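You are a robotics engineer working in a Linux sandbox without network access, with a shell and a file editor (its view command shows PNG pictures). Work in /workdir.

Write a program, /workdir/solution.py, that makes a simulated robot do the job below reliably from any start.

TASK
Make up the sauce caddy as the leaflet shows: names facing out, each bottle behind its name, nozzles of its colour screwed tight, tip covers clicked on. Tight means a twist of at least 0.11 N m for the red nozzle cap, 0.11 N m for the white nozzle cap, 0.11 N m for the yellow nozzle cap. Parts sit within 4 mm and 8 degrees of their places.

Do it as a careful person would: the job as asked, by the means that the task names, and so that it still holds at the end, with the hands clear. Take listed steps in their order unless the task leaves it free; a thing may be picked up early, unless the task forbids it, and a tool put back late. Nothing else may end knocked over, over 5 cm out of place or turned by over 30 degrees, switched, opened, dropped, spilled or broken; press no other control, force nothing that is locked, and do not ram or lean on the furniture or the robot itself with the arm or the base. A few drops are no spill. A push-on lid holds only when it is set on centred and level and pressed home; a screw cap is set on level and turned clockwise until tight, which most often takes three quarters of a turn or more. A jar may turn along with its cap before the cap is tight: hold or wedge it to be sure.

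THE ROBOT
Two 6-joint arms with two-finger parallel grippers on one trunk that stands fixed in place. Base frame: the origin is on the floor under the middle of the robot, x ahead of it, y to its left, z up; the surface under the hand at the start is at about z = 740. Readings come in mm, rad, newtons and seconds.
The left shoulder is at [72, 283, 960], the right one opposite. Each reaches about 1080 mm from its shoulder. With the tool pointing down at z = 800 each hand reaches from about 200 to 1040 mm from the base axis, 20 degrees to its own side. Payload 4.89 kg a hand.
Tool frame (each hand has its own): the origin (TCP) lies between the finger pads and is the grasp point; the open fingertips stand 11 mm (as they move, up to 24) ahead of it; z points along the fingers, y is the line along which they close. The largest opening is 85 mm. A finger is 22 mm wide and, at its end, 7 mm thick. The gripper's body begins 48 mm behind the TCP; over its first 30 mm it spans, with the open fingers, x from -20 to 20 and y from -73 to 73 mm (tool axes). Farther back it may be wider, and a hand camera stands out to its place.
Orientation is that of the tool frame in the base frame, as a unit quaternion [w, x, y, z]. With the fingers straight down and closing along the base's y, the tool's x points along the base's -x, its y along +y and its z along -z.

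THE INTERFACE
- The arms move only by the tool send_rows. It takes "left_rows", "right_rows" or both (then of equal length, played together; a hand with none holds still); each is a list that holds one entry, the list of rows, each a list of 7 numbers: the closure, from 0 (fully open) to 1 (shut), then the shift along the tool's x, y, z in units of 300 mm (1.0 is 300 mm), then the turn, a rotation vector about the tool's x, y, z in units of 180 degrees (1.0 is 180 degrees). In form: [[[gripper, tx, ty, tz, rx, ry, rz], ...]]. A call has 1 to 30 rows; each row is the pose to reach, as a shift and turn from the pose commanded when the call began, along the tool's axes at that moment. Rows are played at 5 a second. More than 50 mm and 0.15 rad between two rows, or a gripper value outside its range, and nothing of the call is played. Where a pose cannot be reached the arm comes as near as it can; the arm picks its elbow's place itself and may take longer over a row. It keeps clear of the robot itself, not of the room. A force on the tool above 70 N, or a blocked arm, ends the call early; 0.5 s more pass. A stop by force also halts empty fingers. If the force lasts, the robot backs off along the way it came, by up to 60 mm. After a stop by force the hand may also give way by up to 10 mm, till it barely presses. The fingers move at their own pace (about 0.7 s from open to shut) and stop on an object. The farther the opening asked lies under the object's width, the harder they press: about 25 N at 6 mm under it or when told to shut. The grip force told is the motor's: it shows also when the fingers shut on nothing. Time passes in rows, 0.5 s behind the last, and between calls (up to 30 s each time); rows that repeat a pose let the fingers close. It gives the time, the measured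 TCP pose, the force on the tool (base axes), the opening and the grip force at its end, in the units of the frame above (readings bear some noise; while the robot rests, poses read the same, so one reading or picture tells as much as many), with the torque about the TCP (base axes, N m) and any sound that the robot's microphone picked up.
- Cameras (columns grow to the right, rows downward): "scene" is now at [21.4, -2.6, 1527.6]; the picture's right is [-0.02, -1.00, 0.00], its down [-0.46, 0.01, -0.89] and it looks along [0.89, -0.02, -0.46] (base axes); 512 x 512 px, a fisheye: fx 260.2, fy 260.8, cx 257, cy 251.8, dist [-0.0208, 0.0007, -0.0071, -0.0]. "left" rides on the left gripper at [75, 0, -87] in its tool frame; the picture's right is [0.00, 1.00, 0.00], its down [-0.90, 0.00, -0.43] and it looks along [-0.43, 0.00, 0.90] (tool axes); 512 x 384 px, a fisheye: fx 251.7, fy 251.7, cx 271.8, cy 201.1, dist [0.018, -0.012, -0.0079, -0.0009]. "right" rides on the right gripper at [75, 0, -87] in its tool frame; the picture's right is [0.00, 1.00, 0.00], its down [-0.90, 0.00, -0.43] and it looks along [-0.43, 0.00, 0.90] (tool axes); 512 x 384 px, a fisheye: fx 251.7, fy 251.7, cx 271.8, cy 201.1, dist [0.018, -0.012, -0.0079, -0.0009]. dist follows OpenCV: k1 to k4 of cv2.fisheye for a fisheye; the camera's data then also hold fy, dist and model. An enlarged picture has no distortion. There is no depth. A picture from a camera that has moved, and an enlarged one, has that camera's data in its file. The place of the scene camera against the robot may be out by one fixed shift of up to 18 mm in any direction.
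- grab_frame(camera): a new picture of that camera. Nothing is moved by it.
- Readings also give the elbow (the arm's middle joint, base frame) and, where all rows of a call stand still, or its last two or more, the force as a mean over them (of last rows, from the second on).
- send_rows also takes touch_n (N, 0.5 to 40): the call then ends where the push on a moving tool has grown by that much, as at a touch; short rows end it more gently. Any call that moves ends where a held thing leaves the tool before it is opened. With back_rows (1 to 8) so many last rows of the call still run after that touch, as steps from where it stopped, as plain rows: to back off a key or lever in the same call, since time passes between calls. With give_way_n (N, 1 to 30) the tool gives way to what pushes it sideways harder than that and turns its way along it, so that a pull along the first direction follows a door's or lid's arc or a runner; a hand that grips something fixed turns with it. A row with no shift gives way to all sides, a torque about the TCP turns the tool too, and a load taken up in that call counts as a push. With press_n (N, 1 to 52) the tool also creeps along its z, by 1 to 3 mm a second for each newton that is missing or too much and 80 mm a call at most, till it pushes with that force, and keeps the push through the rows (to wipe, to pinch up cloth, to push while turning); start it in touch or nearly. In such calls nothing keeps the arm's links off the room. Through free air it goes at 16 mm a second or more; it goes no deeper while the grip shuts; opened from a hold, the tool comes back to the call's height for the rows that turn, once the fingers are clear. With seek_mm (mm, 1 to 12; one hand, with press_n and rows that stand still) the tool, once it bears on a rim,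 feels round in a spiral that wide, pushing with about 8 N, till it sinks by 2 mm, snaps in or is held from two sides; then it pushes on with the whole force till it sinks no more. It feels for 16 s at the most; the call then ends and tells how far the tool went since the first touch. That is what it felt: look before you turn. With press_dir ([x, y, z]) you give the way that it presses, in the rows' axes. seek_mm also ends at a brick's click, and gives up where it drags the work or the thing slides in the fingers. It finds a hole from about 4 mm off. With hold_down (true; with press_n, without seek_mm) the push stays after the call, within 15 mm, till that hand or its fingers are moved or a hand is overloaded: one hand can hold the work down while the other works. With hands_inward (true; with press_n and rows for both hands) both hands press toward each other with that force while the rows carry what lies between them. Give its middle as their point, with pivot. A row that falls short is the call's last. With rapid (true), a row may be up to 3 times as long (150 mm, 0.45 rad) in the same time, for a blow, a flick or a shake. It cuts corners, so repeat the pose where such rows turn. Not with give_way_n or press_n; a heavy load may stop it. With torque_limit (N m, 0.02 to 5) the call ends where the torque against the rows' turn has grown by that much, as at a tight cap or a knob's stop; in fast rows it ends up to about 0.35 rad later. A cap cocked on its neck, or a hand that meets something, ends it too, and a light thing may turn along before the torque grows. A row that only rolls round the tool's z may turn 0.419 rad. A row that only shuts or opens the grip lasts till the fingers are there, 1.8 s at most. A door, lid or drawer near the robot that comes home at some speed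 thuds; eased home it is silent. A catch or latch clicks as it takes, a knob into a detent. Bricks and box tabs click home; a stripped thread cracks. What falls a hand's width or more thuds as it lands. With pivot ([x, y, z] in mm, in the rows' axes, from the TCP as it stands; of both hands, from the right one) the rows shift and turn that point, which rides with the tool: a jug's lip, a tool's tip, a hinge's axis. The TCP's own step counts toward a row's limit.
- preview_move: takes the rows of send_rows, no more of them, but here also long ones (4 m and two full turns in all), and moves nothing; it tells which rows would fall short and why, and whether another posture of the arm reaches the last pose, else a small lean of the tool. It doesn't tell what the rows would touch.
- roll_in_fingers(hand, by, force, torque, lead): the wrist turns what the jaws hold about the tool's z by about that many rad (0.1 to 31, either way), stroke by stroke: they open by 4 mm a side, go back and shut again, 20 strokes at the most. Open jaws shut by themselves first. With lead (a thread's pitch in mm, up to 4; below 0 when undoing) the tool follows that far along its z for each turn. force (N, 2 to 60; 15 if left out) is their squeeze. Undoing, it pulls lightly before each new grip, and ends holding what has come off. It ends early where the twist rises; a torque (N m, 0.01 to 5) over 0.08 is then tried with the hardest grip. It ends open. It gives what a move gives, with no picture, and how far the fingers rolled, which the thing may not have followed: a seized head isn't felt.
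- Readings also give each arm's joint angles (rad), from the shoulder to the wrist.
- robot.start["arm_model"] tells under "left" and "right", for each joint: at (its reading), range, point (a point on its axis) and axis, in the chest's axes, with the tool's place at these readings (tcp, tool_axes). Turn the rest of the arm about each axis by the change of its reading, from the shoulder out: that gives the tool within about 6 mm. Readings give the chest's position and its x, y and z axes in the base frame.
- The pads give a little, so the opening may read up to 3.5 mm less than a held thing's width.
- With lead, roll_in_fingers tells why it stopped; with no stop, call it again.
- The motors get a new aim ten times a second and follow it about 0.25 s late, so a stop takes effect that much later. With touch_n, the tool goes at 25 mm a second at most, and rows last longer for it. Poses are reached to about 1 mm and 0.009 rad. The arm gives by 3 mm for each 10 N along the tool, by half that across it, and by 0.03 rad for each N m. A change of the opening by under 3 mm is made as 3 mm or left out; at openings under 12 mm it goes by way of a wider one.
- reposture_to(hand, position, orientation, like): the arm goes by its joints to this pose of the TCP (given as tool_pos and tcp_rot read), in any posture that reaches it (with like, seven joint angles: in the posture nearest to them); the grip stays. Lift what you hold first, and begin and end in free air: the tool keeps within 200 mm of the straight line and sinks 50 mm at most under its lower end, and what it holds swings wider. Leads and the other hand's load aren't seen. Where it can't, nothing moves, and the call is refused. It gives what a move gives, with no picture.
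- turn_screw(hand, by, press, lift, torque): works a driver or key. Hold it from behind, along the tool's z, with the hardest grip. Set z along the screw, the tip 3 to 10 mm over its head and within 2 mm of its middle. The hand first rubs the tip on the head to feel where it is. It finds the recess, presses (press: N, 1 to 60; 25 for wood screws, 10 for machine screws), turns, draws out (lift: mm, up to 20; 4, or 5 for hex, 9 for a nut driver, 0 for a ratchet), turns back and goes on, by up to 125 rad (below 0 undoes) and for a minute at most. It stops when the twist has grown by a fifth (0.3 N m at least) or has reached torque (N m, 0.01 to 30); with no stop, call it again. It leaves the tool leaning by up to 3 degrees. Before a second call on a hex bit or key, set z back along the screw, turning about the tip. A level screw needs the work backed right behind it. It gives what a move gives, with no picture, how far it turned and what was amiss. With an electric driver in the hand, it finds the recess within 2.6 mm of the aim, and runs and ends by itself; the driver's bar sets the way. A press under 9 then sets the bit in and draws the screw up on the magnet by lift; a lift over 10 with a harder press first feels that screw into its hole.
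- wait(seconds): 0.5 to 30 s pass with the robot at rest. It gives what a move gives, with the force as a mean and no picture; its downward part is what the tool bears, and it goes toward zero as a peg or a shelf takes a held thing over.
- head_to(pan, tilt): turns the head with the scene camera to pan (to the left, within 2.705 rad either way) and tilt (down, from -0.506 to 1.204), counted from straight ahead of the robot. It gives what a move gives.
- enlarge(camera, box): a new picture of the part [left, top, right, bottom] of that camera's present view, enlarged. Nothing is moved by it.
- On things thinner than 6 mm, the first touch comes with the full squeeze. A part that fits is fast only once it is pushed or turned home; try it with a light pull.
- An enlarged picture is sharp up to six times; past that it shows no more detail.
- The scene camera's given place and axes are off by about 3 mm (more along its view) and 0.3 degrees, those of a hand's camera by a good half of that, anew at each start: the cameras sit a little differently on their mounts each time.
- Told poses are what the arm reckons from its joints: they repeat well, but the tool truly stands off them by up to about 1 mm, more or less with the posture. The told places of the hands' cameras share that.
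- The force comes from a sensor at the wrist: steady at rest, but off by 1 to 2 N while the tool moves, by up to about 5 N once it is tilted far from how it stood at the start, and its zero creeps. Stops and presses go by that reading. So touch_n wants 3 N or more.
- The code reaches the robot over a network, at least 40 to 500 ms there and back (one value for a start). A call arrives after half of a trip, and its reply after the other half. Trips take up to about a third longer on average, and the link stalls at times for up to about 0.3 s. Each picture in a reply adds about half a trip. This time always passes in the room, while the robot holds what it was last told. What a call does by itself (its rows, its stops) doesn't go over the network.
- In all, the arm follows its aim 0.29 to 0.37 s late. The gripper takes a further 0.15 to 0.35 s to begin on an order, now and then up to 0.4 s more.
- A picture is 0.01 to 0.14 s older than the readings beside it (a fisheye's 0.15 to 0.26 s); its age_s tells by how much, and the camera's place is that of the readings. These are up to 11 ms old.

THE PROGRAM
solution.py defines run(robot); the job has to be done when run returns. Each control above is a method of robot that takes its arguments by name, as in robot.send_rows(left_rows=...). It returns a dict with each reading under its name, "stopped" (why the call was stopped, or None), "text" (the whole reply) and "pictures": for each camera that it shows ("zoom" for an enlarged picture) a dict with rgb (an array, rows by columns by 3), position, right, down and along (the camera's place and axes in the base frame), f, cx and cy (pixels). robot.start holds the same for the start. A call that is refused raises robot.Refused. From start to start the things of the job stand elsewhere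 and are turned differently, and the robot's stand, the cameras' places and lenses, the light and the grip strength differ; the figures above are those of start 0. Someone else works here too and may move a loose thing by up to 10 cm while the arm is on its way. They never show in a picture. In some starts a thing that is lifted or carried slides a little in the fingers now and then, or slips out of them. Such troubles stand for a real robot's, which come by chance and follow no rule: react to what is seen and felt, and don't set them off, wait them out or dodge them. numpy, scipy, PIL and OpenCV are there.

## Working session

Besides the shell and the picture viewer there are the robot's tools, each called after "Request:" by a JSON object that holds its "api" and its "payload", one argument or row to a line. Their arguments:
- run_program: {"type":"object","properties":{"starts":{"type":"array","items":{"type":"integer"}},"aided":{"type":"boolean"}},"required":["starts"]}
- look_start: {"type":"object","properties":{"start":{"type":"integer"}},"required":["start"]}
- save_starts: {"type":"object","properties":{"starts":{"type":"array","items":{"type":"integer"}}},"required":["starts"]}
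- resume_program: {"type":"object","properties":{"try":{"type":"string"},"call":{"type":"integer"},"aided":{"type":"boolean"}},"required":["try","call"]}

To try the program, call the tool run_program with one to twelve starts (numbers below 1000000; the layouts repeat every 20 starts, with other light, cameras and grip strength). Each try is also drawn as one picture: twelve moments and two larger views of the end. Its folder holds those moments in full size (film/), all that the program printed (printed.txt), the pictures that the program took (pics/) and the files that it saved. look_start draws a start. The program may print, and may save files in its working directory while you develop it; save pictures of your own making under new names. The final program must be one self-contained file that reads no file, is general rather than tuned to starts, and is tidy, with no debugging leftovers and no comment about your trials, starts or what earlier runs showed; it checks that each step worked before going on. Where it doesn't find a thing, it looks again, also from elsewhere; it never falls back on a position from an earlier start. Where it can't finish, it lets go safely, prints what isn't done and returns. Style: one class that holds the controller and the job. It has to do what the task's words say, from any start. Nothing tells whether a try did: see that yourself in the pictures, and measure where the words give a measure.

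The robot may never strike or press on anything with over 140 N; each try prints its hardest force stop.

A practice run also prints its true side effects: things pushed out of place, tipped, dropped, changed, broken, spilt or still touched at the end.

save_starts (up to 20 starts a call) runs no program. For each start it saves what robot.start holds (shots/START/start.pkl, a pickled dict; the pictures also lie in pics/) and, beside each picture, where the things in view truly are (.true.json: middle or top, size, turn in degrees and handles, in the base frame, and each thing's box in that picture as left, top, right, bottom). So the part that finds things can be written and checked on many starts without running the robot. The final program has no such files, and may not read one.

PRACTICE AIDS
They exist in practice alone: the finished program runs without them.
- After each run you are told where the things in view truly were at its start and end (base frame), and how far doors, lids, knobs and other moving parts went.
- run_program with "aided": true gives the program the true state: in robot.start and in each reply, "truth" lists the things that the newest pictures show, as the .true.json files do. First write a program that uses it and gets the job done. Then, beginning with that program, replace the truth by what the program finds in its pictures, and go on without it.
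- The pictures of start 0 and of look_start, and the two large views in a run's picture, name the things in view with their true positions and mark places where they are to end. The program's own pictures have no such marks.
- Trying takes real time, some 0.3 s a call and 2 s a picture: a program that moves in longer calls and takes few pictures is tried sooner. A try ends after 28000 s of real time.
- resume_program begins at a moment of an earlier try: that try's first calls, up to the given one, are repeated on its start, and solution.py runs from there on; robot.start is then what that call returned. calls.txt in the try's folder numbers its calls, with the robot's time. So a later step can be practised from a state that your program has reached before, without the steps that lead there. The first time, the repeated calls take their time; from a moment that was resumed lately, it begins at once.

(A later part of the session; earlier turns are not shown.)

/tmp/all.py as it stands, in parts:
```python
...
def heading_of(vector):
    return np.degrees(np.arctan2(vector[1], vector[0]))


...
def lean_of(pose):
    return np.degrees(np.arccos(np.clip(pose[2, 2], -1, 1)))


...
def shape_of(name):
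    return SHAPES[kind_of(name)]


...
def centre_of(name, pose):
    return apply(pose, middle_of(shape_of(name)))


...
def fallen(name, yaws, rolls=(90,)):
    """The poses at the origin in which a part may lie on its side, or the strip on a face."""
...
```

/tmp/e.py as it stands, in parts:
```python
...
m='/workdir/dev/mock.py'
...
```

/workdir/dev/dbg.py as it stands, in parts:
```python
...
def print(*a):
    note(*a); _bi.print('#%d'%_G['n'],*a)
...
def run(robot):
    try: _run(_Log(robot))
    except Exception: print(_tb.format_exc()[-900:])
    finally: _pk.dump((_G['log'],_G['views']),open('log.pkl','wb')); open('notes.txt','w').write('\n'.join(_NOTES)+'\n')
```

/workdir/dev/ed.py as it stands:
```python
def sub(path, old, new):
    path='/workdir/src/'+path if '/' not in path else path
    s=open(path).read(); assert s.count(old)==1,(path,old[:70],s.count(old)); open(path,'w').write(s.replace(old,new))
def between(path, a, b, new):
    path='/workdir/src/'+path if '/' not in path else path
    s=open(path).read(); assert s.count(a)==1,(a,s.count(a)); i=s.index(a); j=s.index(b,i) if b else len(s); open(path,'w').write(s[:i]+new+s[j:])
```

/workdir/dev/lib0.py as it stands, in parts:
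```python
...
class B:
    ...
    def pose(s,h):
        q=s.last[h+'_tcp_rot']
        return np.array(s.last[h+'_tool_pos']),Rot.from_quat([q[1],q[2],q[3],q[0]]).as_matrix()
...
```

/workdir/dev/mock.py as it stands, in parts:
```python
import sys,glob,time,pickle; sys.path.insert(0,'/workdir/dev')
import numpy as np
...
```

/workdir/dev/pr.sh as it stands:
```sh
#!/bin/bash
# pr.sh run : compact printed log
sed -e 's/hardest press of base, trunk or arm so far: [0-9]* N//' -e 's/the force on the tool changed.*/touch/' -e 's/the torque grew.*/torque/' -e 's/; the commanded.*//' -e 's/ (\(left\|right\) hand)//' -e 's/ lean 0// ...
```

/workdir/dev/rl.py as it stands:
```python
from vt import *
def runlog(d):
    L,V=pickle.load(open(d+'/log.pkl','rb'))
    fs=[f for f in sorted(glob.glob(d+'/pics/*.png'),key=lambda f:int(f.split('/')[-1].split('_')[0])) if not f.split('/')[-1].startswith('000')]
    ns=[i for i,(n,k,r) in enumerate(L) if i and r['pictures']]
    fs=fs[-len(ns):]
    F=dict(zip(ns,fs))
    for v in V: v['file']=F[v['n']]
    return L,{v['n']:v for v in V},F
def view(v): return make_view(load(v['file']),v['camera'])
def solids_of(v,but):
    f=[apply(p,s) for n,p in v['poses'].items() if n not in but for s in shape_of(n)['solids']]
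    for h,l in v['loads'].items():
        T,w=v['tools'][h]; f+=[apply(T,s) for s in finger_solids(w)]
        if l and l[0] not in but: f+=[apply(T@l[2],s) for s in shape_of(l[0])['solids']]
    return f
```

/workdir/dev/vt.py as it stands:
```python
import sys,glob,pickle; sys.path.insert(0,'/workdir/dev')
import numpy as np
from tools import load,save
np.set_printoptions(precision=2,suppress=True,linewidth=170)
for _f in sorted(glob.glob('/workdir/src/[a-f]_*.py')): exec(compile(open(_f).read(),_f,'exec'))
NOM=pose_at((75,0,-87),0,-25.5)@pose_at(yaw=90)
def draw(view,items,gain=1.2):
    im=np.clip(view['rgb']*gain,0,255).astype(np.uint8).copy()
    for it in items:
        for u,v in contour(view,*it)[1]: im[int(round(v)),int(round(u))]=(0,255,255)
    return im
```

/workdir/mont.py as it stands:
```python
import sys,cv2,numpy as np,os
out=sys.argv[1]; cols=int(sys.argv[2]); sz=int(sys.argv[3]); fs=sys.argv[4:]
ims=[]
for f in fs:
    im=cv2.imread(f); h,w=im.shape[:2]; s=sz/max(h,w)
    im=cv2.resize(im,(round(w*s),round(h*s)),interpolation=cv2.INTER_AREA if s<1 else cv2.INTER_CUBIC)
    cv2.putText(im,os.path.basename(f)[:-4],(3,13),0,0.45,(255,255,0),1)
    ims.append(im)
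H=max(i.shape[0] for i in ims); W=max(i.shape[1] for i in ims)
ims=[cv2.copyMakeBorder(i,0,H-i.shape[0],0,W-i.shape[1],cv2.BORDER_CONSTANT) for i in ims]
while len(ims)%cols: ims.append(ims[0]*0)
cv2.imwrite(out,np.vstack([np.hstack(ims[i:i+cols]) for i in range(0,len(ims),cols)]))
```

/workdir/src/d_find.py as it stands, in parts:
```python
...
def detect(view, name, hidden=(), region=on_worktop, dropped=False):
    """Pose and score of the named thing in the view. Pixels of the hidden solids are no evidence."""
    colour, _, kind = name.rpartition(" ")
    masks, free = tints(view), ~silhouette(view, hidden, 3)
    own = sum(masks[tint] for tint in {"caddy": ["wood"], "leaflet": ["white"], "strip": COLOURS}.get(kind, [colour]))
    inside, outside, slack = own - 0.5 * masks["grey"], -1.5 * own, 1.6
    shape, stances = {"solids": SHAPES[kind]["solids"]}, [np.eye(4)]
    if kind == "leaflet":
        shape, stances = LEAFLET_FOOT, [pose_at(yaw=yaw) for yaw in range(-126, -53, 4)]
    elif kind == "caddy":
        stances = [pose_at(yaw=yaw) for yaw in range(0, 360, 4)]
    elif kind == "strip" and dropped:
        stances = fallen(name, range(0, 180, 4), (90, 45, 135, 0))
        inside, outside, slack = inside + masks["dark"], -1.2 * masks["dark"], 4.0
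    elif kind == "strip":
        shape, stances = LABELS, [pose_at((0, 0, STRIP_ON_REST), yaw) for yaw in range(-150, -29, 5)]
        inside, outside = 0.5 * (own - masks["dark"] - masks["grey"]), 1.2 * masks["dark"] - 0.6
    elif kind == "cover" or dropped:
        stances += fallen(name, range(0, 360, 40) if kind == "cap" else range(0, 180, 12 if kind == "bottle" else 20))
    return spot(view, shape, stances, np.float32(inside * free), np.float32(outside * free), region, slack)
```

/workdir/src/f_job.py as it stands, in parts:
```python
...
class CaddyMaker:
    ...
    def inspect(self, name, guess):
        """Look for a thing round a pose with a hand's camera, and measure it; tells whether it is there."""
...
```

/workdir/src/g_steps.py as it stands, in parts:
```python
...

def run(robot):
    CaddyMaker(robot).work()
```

Request:
{"api": "run_program", "payload": {
  "starts": [3,8,4,5,7,9],
  "aided": true
}}

```text
start 3: the program ran to its end; ended at 1921 s after 265 calls; force stops 0; side effects: none; picture: runs/016_start3/film.png
truly, at the start (base frame, mm): sauce caddy middle [626.0, -2.0, 764.0], turned -94.0 degrees; name strip middle [711.0, -317.0, 775.0], turned -89.0 degrees; red sauce bottle middle [606.0, 443.0, 811.0], turned 31.0 degrees; white sauce bottle middle [477.0, 114.0, 811.0], turned 0.0 degrees; yellow sauce bottle middle [744.0, 308.0, 811.0], turned -96.0 degrees; red nozzle cap middle [439.0, -397.0, 763.0], turned -45.0 degrees; red tip cover middle [522.0, -376.0, 747.0], turned -63.0 degrees; white nozzle cap middle [437.0, -7.0, 763.0], turned 31.0 degrees; white tip cover middle [572.0, -194.0, 747.0], turned -54.0 degrees; yellow nozzle cap middle [783.0, -191.0, 763.0], turned 135.0 degrees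; yellow tip cover middle [651.0, -276.0, 747.0], turned -96.0 degrees; drying rest middle [711.0, -317.0, 753.0], turned -89.0 degrees; leaflet middle [985.0, -181.0, 873.0], turned -90.0 degrees
truly, at the end (base frame, mm): sauce caddy middle [626.0, -2.0, 764.0], turned -94.0 degrees; name strip middle [640.0, -282.0, 742.0], turned -81.0 degrees; red sauce bottle middle [606.0, 443.0, 811.0], turned 31.0 degrees; white sauce bottle middle [477.0, 114.0, 811.0], turned 0.0 degrees; yellow sauce bottle middle [744.0, 308.0, 811.0], turned -96.0 degrees; red nozzle cap middle [439.0, -397.0, 763.0], turned -45.0 degrees; red tip cover middle [522.0, -376.0, 747.0], turned -63.0 degrees; white nozzle cap middle [437.0, -7.0, 763.0], turned 31.0 degrees; white tip cover middle [572.0, -194.0, 747.0], turned -54.0 degrees; yellow nozzle cap middle [783.0, -191.0, 763.0], turned 135.0 degrees; yellow tip cover middle [677.0, -263.0, 747.0], turned 178.0 degrees
#46 Trouble: the strip slipped.
#80 Trouble: the strip is nowhere to be seen.
#117 Trouble: the strip is nowhere to be seen.
#154 Trouble: the strip is nowhere to be seen.
#191 Trouble: the strip is nowhere to be seen.
#228 Trouble: the strip is nowhere to be seen.
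#265 Trouble: the strip is nowhere to be seen.
#265 Traceback (most recent call last):
  File "solution.py", line 1631, in run
    try: _run(_Log(robot))
         ~~~~^^^^^^^^^^^^^
  File "solution.py", line 1576, in run
    CaddyMaker(robot).work()
    ~~~~~~~~~~~~~~~~~~~~~~^^
  File "solution.py", line 1567, in work
    self.persist(self.slide_in_strip)
    ~~~~~~~~~~~~^^^^^^^^^^^^^^^^^^^^^
  File "solution.py", line 1556, in persist
    self.locate(lost[0])
    ~~~~~~~~~~~^^^^^^^^^
  File "solution.py", line 1032, in locate
    raise Trouble(f"the {name} is nowhere to be seen", name)
<run_path>.Trouble: the strip is nowhere to be seen

start 8: the program ran to its end; ended at 373 s after 87 calls; force stops 0; side effects: none; picture: runs/016_start8/film.png
truly, at the start (base frame, mm): sauce caddy middle [778.0, 88.0, 764.0], turned 7.0 degrees; name strip middle [866.0, -183.0, 775.0], turned -96.0 degrees; red sauce bottle middle [654.0, 495.0, 811.0], turned -96.0 degrees; white sauce bottle middle [857.0, 248.0, 811.0], turned -89.0 degrees; yellow sauce bottle middle [689.0, 350.0, 811.0], turned -119.0 degrees; red nozzle cap middle [671.0, -36.0, 763.0], turned 174.0 degrees; red tip cover middle [820.0, -353.0, 747.0], turned 77.0 degrees; white nozzle cap middle [619.0, -234.0, 763.0], turned 15.0 degrees; white tip cover middle [806.0, -87.0, 749.0], turned -117.0 degrees; yellow nozzle cap middle [530.0, -190.0, 763.0], turned -101.0 degrees; yellow tip cover middle [764.0, -103.0, 747.0], turned 136.0 degrees; drying rest middle [866.0, -183.0, 753.0], turned -96.0 degrees
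truly, at the end (base frame, mm): sauce caddy middle [778.0, 88.0, 764.0], turned 7.0 degrees; name strip middle [824.0, -62.0, 755.0], turned -84.0 degrees; red sauce bottle middle [654.0, 495.0, 811.0], turned -96.0 degrees; white sauce bottle middle [857.0, 248.0, 811.0], turned -89.0 degrees; yellow sauce bottle middle [689.0, 350.0, 811.0], turned -119.0 degrees; red nozzle cap middle [671.0, -36.0, 763.0], turned 174.0 degrees; red tip cover middle [820.0, -353.0, 747.0], turned 77.0 degrees; white nozzle cap middle [619.0, -234.0, 763.0], turned 15.0 degrees; white tip cover middle [806.0, -87.0, 749.0], turned -118.0 degrees; yellow nozzle cap middle [530.0, -190.0, 763.0], turned -101.0 degrees; yellow tip cover middle [905.0, 41.0, 747.0], turned -111.0 degrees
#49 Trouble: the strip slipped.
#77 Trouble: the left arm fell short.
#79 Trouble: the left arm fell short.
#81 Trouble: the left arm fell short.
#83 Trouble: the left arm fell short.
#85 Trouble: the left arm fell short.
#87 Trouble: the left arm fell short.
#87  = self.fetch("strip", self.grasps("strip", self.poses["caddy"] @ SLOT, lift=60)).hand
           ~~~~~~~~~~^^^^^^^^^^^^^^^^^^^^^^^^^^^^^^^^^^^^^^^^^^^^^^^^^^^^^^^^^^^^^^^^^^^^
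  File "solution.py", line 1319, in fetch
    self.hand_over_strip(*plan)
    ~~~~~~~~~~~~~~~~~~~~^^^^^^^
  File "solution.py", line 1283, in hand_over_strip
    self.pick("strip", pick)
    ~~~~~~~~~^^^^^^^^^^^^^^^
  File "solution.py", line 1103, in pick
    self.travel(hand, shifted(grasp.tool, grip.lift * UP))
    ~~~~~~~~~~~^^^^^^^^^^^^^^^^^^^^^^^^^^^^^^^^^^^^^^^^^^^
  File "solution.py", line 857, in travel
    return self.follow(hand, way)
           ~~~~~~~~~~~^^^^^^^^^^^
  File "solution.py", line 1654, in _dropping
    _follow(s,hand,way,pace)
    ~~~~~~~^^^^^^^^^^^^^^^^^
  File "solution.py", line 778, in follow
    raise Trouble(f"the {hand} arm fell short")
<run_path>.Trouble: the left arm fell short

start 4: the program ran to its end; ended at 200 s after 64 calls; force stops 0; side effects: none; picture: runs/016_start4/film.png
truly, at the start (base frame, mm): sauce caddy middle [714.0, -58.0, 764.0], turned -87.0 degrees; name strip middle [736.0, -371.0, 775.0], turned -90.0 degrees; red sauce bottle middle [851.0, 410.0, 811.0], turned -135.0 degrees; white sauce bottle middle [640.0, 137.0, 811.0], turned -71.0 degrees; yellow sauce bottle middle [884.0, 156.0, 811.0], turned -135.0 degrees; red nozzle cap middle [892.0, -304.0, 763.0], turned 47.0 degrees; red tip cover middle [674.0, -502.0, 747.0], turned -42.0 degrees; white nozzle cap middle [904.0, -119.0, 763.0], turned 74.0 degrees; white tip cover middle [801.0, -170.0, 747.0], turned 60.0 degrees; yellow nozzle cap middle [620.0, -295.0, 763.0], turned 81.0 degrees; yellow tip cover middle [832.0, -324.0, 747.0], turned 84.0 degrees; drying rest middle [736.0, -371.0, 753.0], turned -90.0 degrees; leaflet middle [1082.0, -261.0, 873.0], turned -90.0 degrees
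truly, at the end (base frame, mm): sauce caddy middle [714.0, -58.0, 764.0], turned -87.0 degrees; name strip middle [651.0, -330.0, 742.0], turned -93.0 degrees; red sauce bottle middle [851.0, 410.0, 811.0], turned -135.0 degrees; white sauce bottle middle [640.0, 137.0, 811.0], turned -71.0 degrees; yellow sauce bottle middle [884.0, 156.0, 811.0], turned -135.0 degrees; red nozzle cap middle [892.0, -304.0, 763.0], turned 47.0 degrees; red tip cover middle [674.0, -502.0, 747.0], turned -42.0 degrees; white nozzle cap middle [904.0, -119.0, 763.0], turned 74.0 degrees; white tip cover middle [801.0, -170.0, 747.0], turned 60.0 degrees; yellow nozzle cap middle [584.0, -295.0, 763.0], turned 77.0 degrees; yellow tip cover middle [832.0, -324.0, 747.0], turned 84.0 degrees; drying rest middle [736.0, -371.0, 753.0], turned -90.0 degrees
#51 Trouble: the strip slipped.
#64 ist(self.slide_in_strip)
    ~~~~~~~~~~~~^^^^^^^^^^^^^^^^^^^^^
  File "solution.py", line 1558, in persist
    return step(*arguments)
  File "solution.py", line 1365, in slide_in_strip
    hand = self.fetch("strip", self.grasps("strip", self.poses["caddy"] @ SLOT, lift=60)).hand
           ~~~~~~~~~~^^^^^^^^^^^^^^^^^^^^^^^^^^^^^^^^^^^^^^^^^^^^^^^^^^^^^^^^^^^^^^^^^^^^
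  File "solution.py", line 1321, in fetch
    picks = self.grasps(name, self.poses[name], righting=True)
  File "solution.py", line 1062, in grasps
    costs = self.costs(hand, tools, grip.opening, (lift or grip.lift) * UP, but=[name]) + extra
            ~~~~~~~~~~^^^^^^^^^^^^^^^^^^^^^^^^^^^^^^^^^^^^^^^^^^^^^^^^^^^^^^^^^^^^^^^^^
  File "solution.py", line 826, in costs
    ways[..., :3, 3] += np.array([0, 0.15, 0.45, 1])[:, None, None] * away
    ~~~~^^^^^^^^^^^^
IndexError: index 3 is out of bounds for axis 1 with size 0

start 5: the program ran to its end; ended at 262 s after 65 calls; force stops 0; side effects: none; picture: runs/016_start5/film.png
truly, at the start (base frame, mm): sauce caddy middle [807.0, -92.0, 764.0], turned -87.0 degrees; name strip middle [898.0, -371.0, 775.0], turned -90.0 degrees; red sauce bottle middle [676.0, 278.0, 811.0], turned 172.0 degrees; white sauce bottle middle [911.0, 27.0, 811.0], turned -118.0 degrees; yellow sauce bottle middle [665.0, 183.0, 811.0], turned 150.0 degrees; red nozzle cap middle [649.0, -260.0, 763.0], turned -97.0 degrees; red tip cover middle [781.0, -476.0, 749.0], turned -69.0 degrees; white nozzle cap middle [609.0, -496.0, 763.0], turned 159.0 degrees; white tip cover middle [738.0, -245.0, 747.0], turned -4.0 degrees; yellow nozzle cap middle [923.0, -92.0, 763.0], turned 77.0 degrees; yellow tip cover middle [824.0, -406.0, 747.0], turned 173.0 degrees; drying rest middle [898.0, -371.0, 753.0], turned -90.0 degrees
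truly, at the end (base frame, mm): sauce caddy middle [807.0, -92.0, 764.0], turned -87.0 degrees; name strip middle [693.0, -264.0, 742.0], turned -88.0 degrees; red sauce bottle middle [676.0, 278.0, 811.0], turned 172.0 degrees; white sauce bottle middle [911.0, 27.0, 811.0], turned -118.0 degrees; yellow sauce bottle middle [665.0, 183.0, 811.0], turned 150.0 degrees; red nozzle cap middle [642.0, -260.0, 763.0], turned -98.0 degrees; red tip cover middle [781.0, -476.0, 749.0], turned -69.0 degrees; white nozzle cap middle [609.0, -496.0, 763.0], turned 159.0 degrees; white tip cover middle [738.0, -245.0, 747.0], turned -4.0 degrees; yellow nozzle cap middle [923.0, -92.0, 763.0], turned 77.0 degrees; yellow tip cover middle [824.0, -406.0, 747.0], turned 173.0 degrees
#48 Trouble: the strip slipped.
#65 ist(self.slide_in_strip)
    ~~~~~~~~~~~~^^^^^^^^^^^^^^^^^^^^^
  File "solution.py", line 1558, in persist
    return step(*arguments)
  File "solution.py", line 1365, in slide_in_strip
    hand = self.fetch("strip", self.grasps("strip", self.poses["caddy"] @ SLOT, lift=60)).hand
           ~~~~~~~~~~^^^^^^^^^^^^^^^^^^^^^^^^^^^^^^^^^^^^^^^^^^^^^^^^^^^^^^^^^^^^^^^^^^^^
  File "solution.py", line 1321, in fetch
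    picks = self.grasps(name, self.poses[name], righting=True)
  File "solution.py", line 1062, in grasps
    costs = self.costs(hand, tools, grip.opening, (lift or grip.lift) * UP, but=[name]) + extra
            ~~~~~~~~~~^^^^^^^^^^^^^^^^^^^^^^^^^^^^^^^^^^^^^^^^^^^^^^^^^^^^^^^^^^^^^^^^^
  File "solution.py", line 826, in costs
    ways[..., :3, 3] += np.array([0, 0.15, 0.45, 1])[:, None, None] * away
    ~~~~^^^^^^^^^^^^
IndexError: index 3 is out of bounds for axis 1 with size 0

start 7: the program ran to its end; ended at 525 s after 98 calls; force stops 0; side effects: none; picture: runs/016_start7/film.png
truly, at the start (base frame, mm): sauce caddy middle [653.0, 103.0, 764.0], turned -97.0 degrees; name strip middle [799.0, -62.0, 775.0], turned -85.0 degrees; red sauce bottle middle [763.0, 458.0, 811.0], turned 132.0 degrees; white sauce bottle middle [562.0, 329.0, 811.0], turned -100.0 degrees; yellow sauce bottle middle [687.0, 344.0, 811.0], turned -22.0 degrees; red nozzle cap middle [478.0, 101.0, 763.0], turned -67.0 degrees; red tip cover middle [763.0, -263.0, 747.0], turned -74.0 degrees; white nozzle cap middle [625.0, -144.0, 763.0], turned -100.0 degrees; white tip cover middle [555.0, 48.0, 747.0], turned 147.0 degrees; yellow nozzle cap middle [565.0, -74.0, 763.0], turned -131.0 degrees; yellow tip cover middle [599.0, -208.0, 749.0], turned -110.0 degrees; drying rest middle [799.0, -62.0, 753.0], turned -85.0 degrees
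truly, at the end (base frame, mm): sauce caddy middle [653.0, 103.0, 764.0], turned -97.0 degrees; name strip middle [840.0, -66.0, 747.0], turned -85.0 degrees; red sauce bottle middle [763.0, 458.0, 811.0], turned 132.0 degrees; white sauce bottle middle [562.0, 329.0, 811.0], turned -100.0 degrees; yellow sauce bottle middle [687.0, 344.0, 811.0], turned -22.0 degrees; red nozzle cap middle [478.0, 101.0, 763.0], turned -67.0 degrees; red tip cover middle [763.0, -263.0, 747.0], turned -74.0 degrees; white nozzle cap middle [625.0, -144.0, 763.0], turned -100.0 degrees; white tip cover middle [555.0, 48.0, 747.0], turned 147.0 degrees; yellow nozzle cap middle [565.0, -74.0, 763.0], turned -131.0 degrees; yellow tip cover middle [599.0, -208.0, 749.0], turned -110.0 degrees
#47 Trouble: the strip slipped.
#96 Trouble: the strip is not where it was.
#98 ist(self.slide_in_strip)
    ~~~~~~~~~~~~^^^^^^^^^^^^^^^^^^^^^
  File "solution.py", line 1558, in persist
    return step(*arguments)
  File "solution.py", line 1365, in slide_in_strip
    hand = self.fetch("strip", self.grasps("strip", self.poses["caddy"] @ SLOT, lift=60)).hand
           ~~~~~~~~~~^^^^^^^^^^^^^^^^^^^^^^^^^^^^^^^^^^^^^^^^^^^^^^^^^^^^^^^^^^^^^^^^^^^^
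  File "solution.py", line 1321, in fetch
    picks = self.grasps(name, self.poses[name], righting=True)
  File "solution.py", line 1062, in grasps
    costs = self.costs(hand, tools, grip.opening, (lift or grip.lift) * UP, but=[name]) + extra
            ~~~~~~~~~~^^^^^^^^^^^^^^^^^^^^^^^^^^^^^^^^^^^^^^^^^^^^^^^^^^^^^^^^^^^^^^^^^
  File "solution.py", line 826, in costs
    ways[..., :3, 3] += np.array([0, 0.15, 0.45, 1])[:, None, None] * away
    ~~~~^^^^^^^^^^^^
IndexError: index 3 is out of bounds for axis 1 with size 0

start 9: the program ran to its end; ended at 879 s after 130 calls; force stops 0; side effects: none; picture: runs/016_start9/film.png
truly, at the start (base frame, mm): sauce caddy middle [659.0, 18.0, 764.0], turned -121.0 degrees; name strip middle [822.0, -205.0, 775.0], turned -85.0 degrees; red sauce bottle middle [602.0, 495.0, 811.0], turned 10.0 degrees; white sauce bottle middle [759.0, 274.0, 811.0], turned -117.0 degrees; yellow sauce bottle middle [596.0, 255.0, 811.0], turned 2.0 degrees; red nozzle cap middle [526.0, -172.0, 763.0], turned 42.0 degrees; red tip cover middle [709.0, -397.0, 747.0], turned 97.0 degrees; white nozzle cap middle [617.0, -226.0, 763.0], turned 82.0 degrees; white tip cover middle [696.0, -172.0, 747.0], turned -35.0 degrees; yellow nozzle cap middle [838.0, 21.0, 763.0], turned -66.0 degrees; yellow tip cover middle [761.0, -266.0, 747.0], turned 9.0 degrees; drying rest middle [822.0, -205.0, 753.0], turned -85.0 degrees
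truly, at the end (base frame, mm): sauce caddy middle [659.0, 18.0, 764.0], turned -121.0 degrees; name strip middle [743.0, -177.0, 742.0], turned -110.0 degrees; red sauce bottle middle [602.0, 495.0, 811.0], turned 10.0 degrees; white sauce bottle middle [759.0, 274.0, 811.0], turned -117.0 degrees; yellow sauce bottle middle [596.0, 255.0, 811.0], turned 2.0 degrees; red nozzle cap middle [526.0, -172.0, 763.0], turned 42.0 degrees; red tip cover middle [709.0, -397.0, 747.0], turned 97.0 degrees; white nozzle cap middle [617.0, -226.0, 763.0], turned 82.0 degrees; white tip cover middle [696.0, -172.0, 747.0], turned -35.0 degrees; yellow nozzle cap middle [838.0, 21.0, 763.0], turned -66.0 degrees; yellow tip cover middle [756.0, -301.0, 747.0], turned 83.0 degrees
#47 Trouble: the strip slipped.
#95 Trouble: the strip is nowhere to be seen.
#130 ist(self.slide_in_strip)
    ~~~~~~~~~~~~^^^^^^^^^^^^^^^^^^^^^
  File "solution.py", line 1558, in persist
    return step(*arguments)
  File "solution.py", line 1365, in slide_in_strip
    hand = self.fetch("strip", self.grasps("strip", self.poses["caddy"] @ SLOT, lift=60)).hand
           ~~~~~~~~~~^^^^^^^^^^^^^^^^^^^^^^^^^^^^^^^^^^^^^^^^^^^^^^^^^^^^^^^^^^^^^^^^^^^^
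  File "solution.py", line 1321, in fetch
    picks = self.grasps(name, self.poses[name], righting=True)
  File "solution.py", line 1062, in grasps
    costs = self.costs(hand, tools, grip.opening, (lift or grip.lift) * UP, but=[name]) + extra
            ~~~~~~~~~~^^^^^^^^^^^^^^^^^^^^^^^^^^^^^^^^^^^^^^^^^^^^^^^^^^^^^^^^^^^^^^^^^
  File "solution.py", line 826, in costs
    ways[..., :3, 3] += np.array([0, 0.15, 0.45, 1])[:, None, None] * away
    ~~~~^^^^^^^^^^^^
IndexError: index 3 is out of bounds for axis 1 with size 0
```

```bash
cd /workdir; sed -i 's/print(_tb.format_exc()\[-900:\])/note(_tb.format_exc()[-1500:]); print(_tb.format_exc().splitlines()[-1])/' dev/dbg.py; for s in 3 8 4 5 7 9; do echo "== $s"; dev/pr.sh 016_start$s | sed -n '/DROPPED/,$p' | grep '^#' | grep -v "left {\|right {" | head -7 | cut -c1-190; done; python - <<'E'
import sys; sys.path.insert(0,'dev')
from rl import *
fs=[]
for s in (3,8,4,5,7,9):
    L,V,F=runlog('runs/016_start%d'%s); fs.append([F[n] for n in sorted(V) if n>46][0])
import os; os.system('python mont.py v/m.png 3 480 '+' '.join(fs))
E
```

```text
== 3
#45 DROPPED strip [ 584.9 -267.1  845.9]
#46 Trouble: the strip slipped.
#51 inspect strip [ 427.8 -298.1  764.8] yaw 52.7 lean 30 1.00 [0.05 0.04 0.02 0.02] TRUE [640.0, -282.0, 742.0] yaw -81.0 tilt 90 err [-212.2  -16.1   22.8] WRONGLEAN
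#55 search strip NONE
#57 search strip [ 388.7 -456.4  760.9] yaw 84.0 lean 45 1.00 TRUE [640.0, -282.0, 742.0] yaw -81.0 tilt 90 err [-251.3 -174.4   18.9] WRONGLEAN
#59 inspect strip [ 251.5 -558.2  765. ] yaw -161.2 lean 158 1.00 [0.15 0.13 0.13 0.13] TRUE [640.0, -282.0, 742.0] yaw -81.0 tilt 90 err [-388.5 -276.2   23. ] WRONGLEAN
#61 search strip NONE
== 8
#48 DROPPED strip [754.6 -57.  855.6]
#49 Trouble: the strip slipped.
#54 inspect strip not seen 0.00
#58 search strip NONE
#60 search strip [ 968.2 -634.8  742. ] yaw 0.0 lean 90 1.00 TRUE [824.0, -62.0, 755.0] yaw -84.0 tilt 73 err [ 144.2 -572.8  -13. ]
#62 inspect strip [1079.5 -770.1  749.6] yaw -106.3 lean 104 0.95 [0.25 0.24 0.24 0.22] TRUE [824.0, -62.0, 755.0] yaw -84.0 tilt 73 err [ 255.5 -708.1   -5.4] WRONGLEAN
#65 search strip [527.6 242.2 742. ] yaw 128.0 lean 90 1.00 TRUE [824.0, -62.0, 755.0] yaw -84.0 tilt 73 err [-296.4  304.2  -13. ]
== 4
#50 DROPPED strip [ 658.2 -266.9  861.8]
#51 Trouble: the strip slipped.
#56 inspect strip [ 508.2 -253.4  761.1] yaw 152.6 lean 55 1.06 [0.21 0.21 0.21 0.19] TRUE [651.0, -330.0, 742.0] yaw -93.0 tilt 90 err [-142.8   76.6   19.1] WRONGLEAN
#60 search strip NONE
#62 search strip [ 396.1 -455.   760.9] yaw 60.0 lean 45 1.00 TRUE [651.0, -330.0, 742.0] yaw -93.0 tilt 90 err [-254.9 -125.    18.9] WRONGLEAN
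#64 inspect strip [ 286.3 -582.6  762.8] yaw -179.8 lean 158 1.00 [0.82 0.81 0.77 0.53] TRUE [651.0, -330.0, 742.0] yaw -93.0 tilt 90 err [-364.7 -252.6   20.8] WRONGLEAN
#64 ist(self.slide_in_strip)
== 5
#47 DROPPED strip [ 711.4 -207.1  846.9]
#48 Trouble: the strip slipped.
#53 inspect strip [ 571.4 -216.   767.5] yaw 52.6 1.00 [0.07 0.05 0.04 0.04] TRUE [693.0, -264.0, 742.0] yaw -88.0 tilt 90 err [-121.6   48.    25.5] WRONGLEAN
#57 search strip NONE
#59 search strip [ 627.6 -215.5  767.5] yaw 68.0 1.00 TRUE [693.0, -264.0, 742.0] yaw -88.0 tilt 90 err [-65.4  48.5  25.5] WRONGLEAN
#61 inspect strip [ 514.4 -326.3  755.8] yaw 91.9 lean 61 1.00 [0.42 0.41 0.41 0.4 ] TRUE [693.0, -264.0, 742.0] yaw -88.0 tilt 90 err [-178.6  -62.3   13.8] WRONGLEAN
#63 search strip [ 391.2 -472.3  742. ] yaw 36.0 lean 90 1.00 TRUE [693.0, -264.0, 742.0] yaw -88.0 tilt 90 err [-301.8 -208.3    0. ]
== 7
#46 DROPPED strip [755.4 -26.8 861.5]
#47 Trouble: the strip slipped.
#53 inspect strip [ 608.2 -102.7  750.3] yaw 38.7 lean 80 1.00 [0.22 0.22 0.16 0.14] TRUE [840.0, -66.0, 747.0] yaw -85.0 tilt 100 err [-231.8  -36.7    3.3] WRONGLEAN
#57 search strip NONE
#59 search strip [574.1 -27.2 767.5] yaw 128.0 1.00 TRUE [840.0, -66.0, 747.0] yaw -85.0 tilt 100 err [-265.9   38.8   20.5] WRONGLEAN
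#61 inspect strip [422.7 -61.9 767.5] yaw 44.2 1.00 [0.01 0.   0.   0.  ] TRUE [840.0, -66.0, 747.0] yaw -85.0 tilt 100 err [-417.3    4.1   20.5] WRONGLEAN
#64 search strip [ 691.  -149.5  767.5] yaw 92.0 1.00 TRUE [840.0, -66.0, 747.0] yaw -85.0 tilt 100 err [-149.   -83.5   20.5] WRONGLEAN
== 9
#46 DROPPED strip [ 747.5 -119.6  849.6]
#47 Trouble: the strip slipped.
#53 inspect strip [575.5 -92.7 748.9] yaw -26.1 lean 104 1.00 [0.13 0.13 0.07 0.05] TRUE [743.0, -177.0, 742.0] yaw -110.0 tilt 90 err [-167.5   84.3    6.9]
#57 search strip NONE
#59 search strip [552.1  31.6 760.9] yaw 80.0 lean 45 1.00 TRUE [743.0, -177.0, 742.0] yaw -110.0 tilt 90 err [-190.9  208.6   18.9] WRONGLEAN
#61 inspect strip [403.6  48.7 764.8] yaw 89.8 lean 30 0.98 [0.43 0.41 0.37 0.37] TRUE [743.0, -177.0, 742.0] yaw -110.0 tilt 90 err [-339.4  225.7   22.8] WRONGLEAN
#63 search strip [424.7  93.9 760.9] yaw 84.0 lean 45 1.00 TRUE [743.0, -177.0, 742.0] yaw -110.0 tilt 90 err [-318.3  270.9   18.9] WRONGLEAN
```

View /workdir/v/m.png

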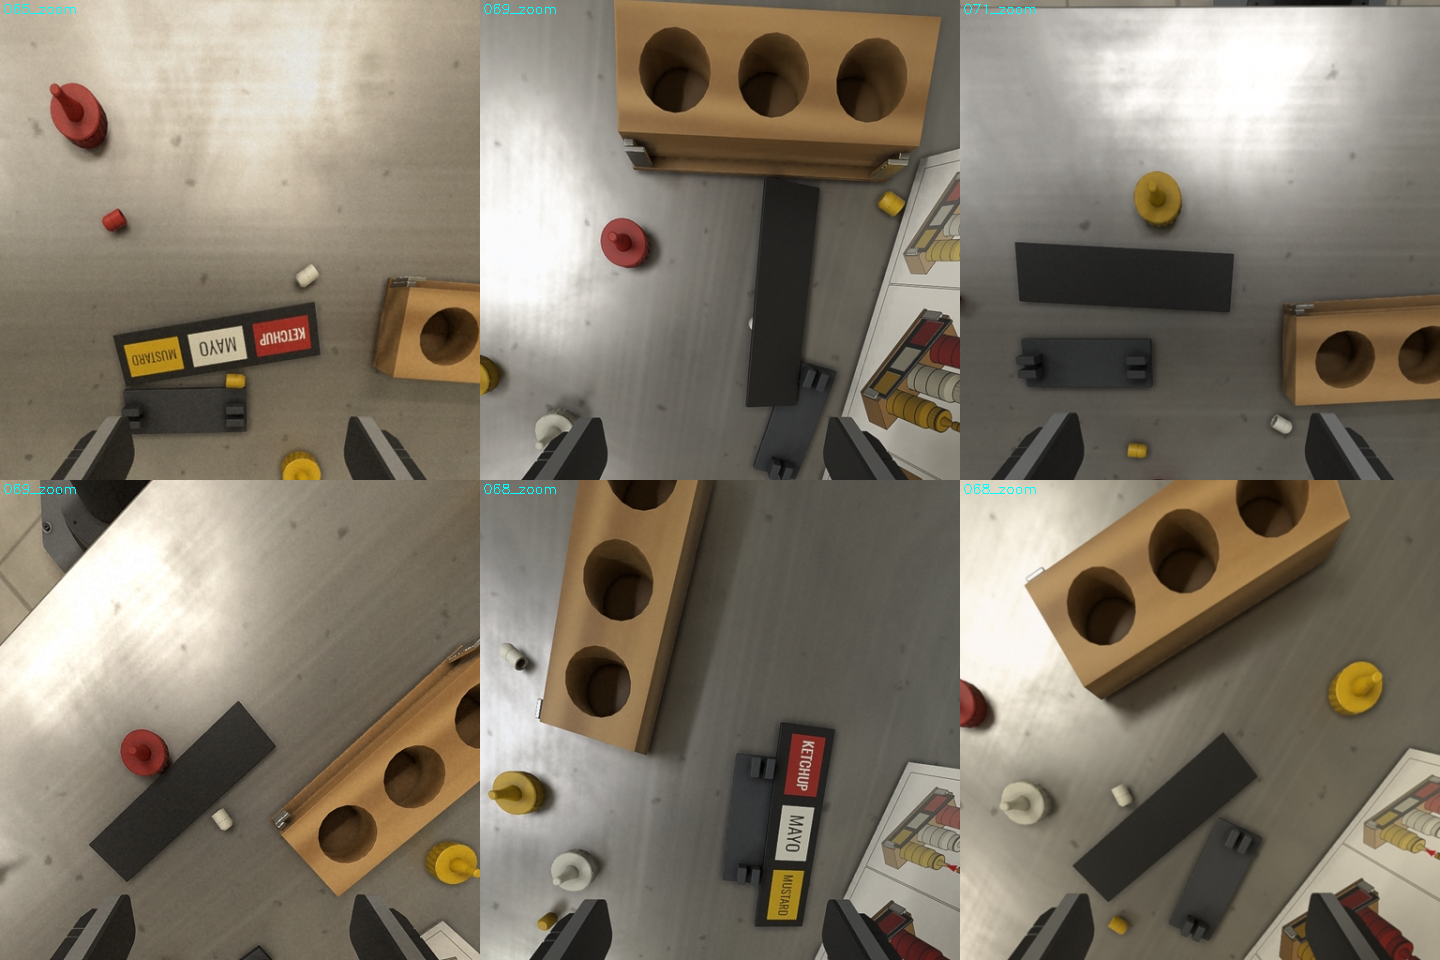

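```bash
cd /workdir; cat > /tmp/e.py <<'E'
import sys; sys.path.insert(0,'/workdir/dev')
from ed import *
sub('d_find.py','''        stances = fallen(name, range(0, 180, 4), (90, 45, 135, 0))
        inside, outside, slack = inside + masks["dark"], -1.2 * masks["dark"], 4.0
''','''        stances = fallen(name, range(0, 180, 5), (90, 60, 120, 0))
        inside, outside, slack = masks["dark"] - 0.5 * masks["grey"], -masks["dark"], 3.0
''')
E
python /tmp/e.py; cat > dev/t_insp.py <<'E'
# replay inspect() on logged views: t_insp.py name run:n ...
import sys,time; sys.path.insert(0,'/workdir/dev')
from rl import *
exec(open('/workdir/src/g_steps.py').read().split('def run(')[0].replace('\n    #','\nclass _X:\n    #',1)) if 0 else None
def note(*a): print('   ',*a)
def note_pose(s,tag,name,pose,*a):
    t=s.T.get(name); print('   ',tag,centre_of(name,pose).round(1),'x %.1f lean %.0f'%(heading_of(pose[:3,0]),lean_of(pose)),*[np.round(x,2) for x in a],'TRUE',t and (t['centre'],t['yaw'],t['tilt']))
class R: start={}
class P(CaddyMaker):
    def __init__(s,v):
        super().__init__(R()); s.v=v; s.poses=dict(v['poses']); s.T=v['truth']; s.w=view(v)
    def tool(s,h): return s.v['tools'][h][0]
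    def width(s,h): return s.v['tools'][h][1]
    def view_from_above(s,*a): return s.w
name=sys.argv[1]; ims=[]
for a in sys.argv[2:]:
    r,n=a.split(':'); L,V,F=runlog('/workdir/runs/'+r); v=V[int(n)]; p=P(v); p.dropped.add(name); p.strip_ran=-Y; t=time.time(); print(a)
    ok=p.inspect(name,v['poses'][name]); print('    ->',ok,'%.1fs'%(time.time()-t),'y axis',p.poses[name][:3,1].round(2),'z',p.poses[name][:3,2].round(2))
    ims.append(cv2.resize(draw(p.w,[(shape_of(name),p.poses[name])]),(480,480)))
ims+=[ims[0]*0]*(-len(ims)%3); cv2.imwrite('/workdir/v/m.png',np.vstack([np.hstack(ims[k:k+3]) for k in range(0,len(ims),3)])[...,::-1])
E
python dev/t_insp.py strip 016_start3:51 016_start8:54 016_start4:56 016_start5:53 016_start7:53 016_start9:53 015_start6:48
```

```text
016_start3:51Traceback (most recent call last):
  File "/workdir/dev/t_insp.py", line 18, in <module>
    ok=p.inspect(name,v['poses'][name]); print('    ->',ok,'%.1fs'%(time.time()-t),'y axis',p.poses[name][:3,1].round(2),'z',p.poses[name][:3,2].round(2))
  File "/workdir/src/f_job.py", line 323, in inspect
    note_pose(self, "inspect", name, pose, score, np.sort([f[1] for f in fits])[::-1][:4])  #D
    ^^^^^^^^^
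NameError: name 'note_pose' is not defined
```

```bash
cd /workdir; ls; ls src dev; wc -l src/*
```

```text
__pycache__
dev
mk.sh
mkd.sh
mont.py
pics
runs
shots
solution.py
src
start0
summ.py
v
dev:
cal.py
cal2.py
cal3.npy
calls.py
dbg.py
drop.py
e1.py
e2.py
e3.py
ed.py
layouts.pkl
lib0.py
logwrap.py
mock.py
mockall.sh
plan.py
pr.sh
rl.py
slides.py
sv.py
t1.py
t2.py
t3.py
t_det.py
t_insp.py
tools.py
vt.py
x0.py
x1.py
x2.py
x3.py
x4.py
x5.py

src:
a_geom.py
b_shapes.py
c_vision.py
d_find.py
e_reach.py
f_job.py
g_steps.py
  110 src/a_geom.py
   88 src/b_shapes.py
  170 src/c_vision.py
  124 src/d_find.py
  172 src/e_reach.py
  666 src/f_job.py
  246 src/g_steps.py
 1576 total
```

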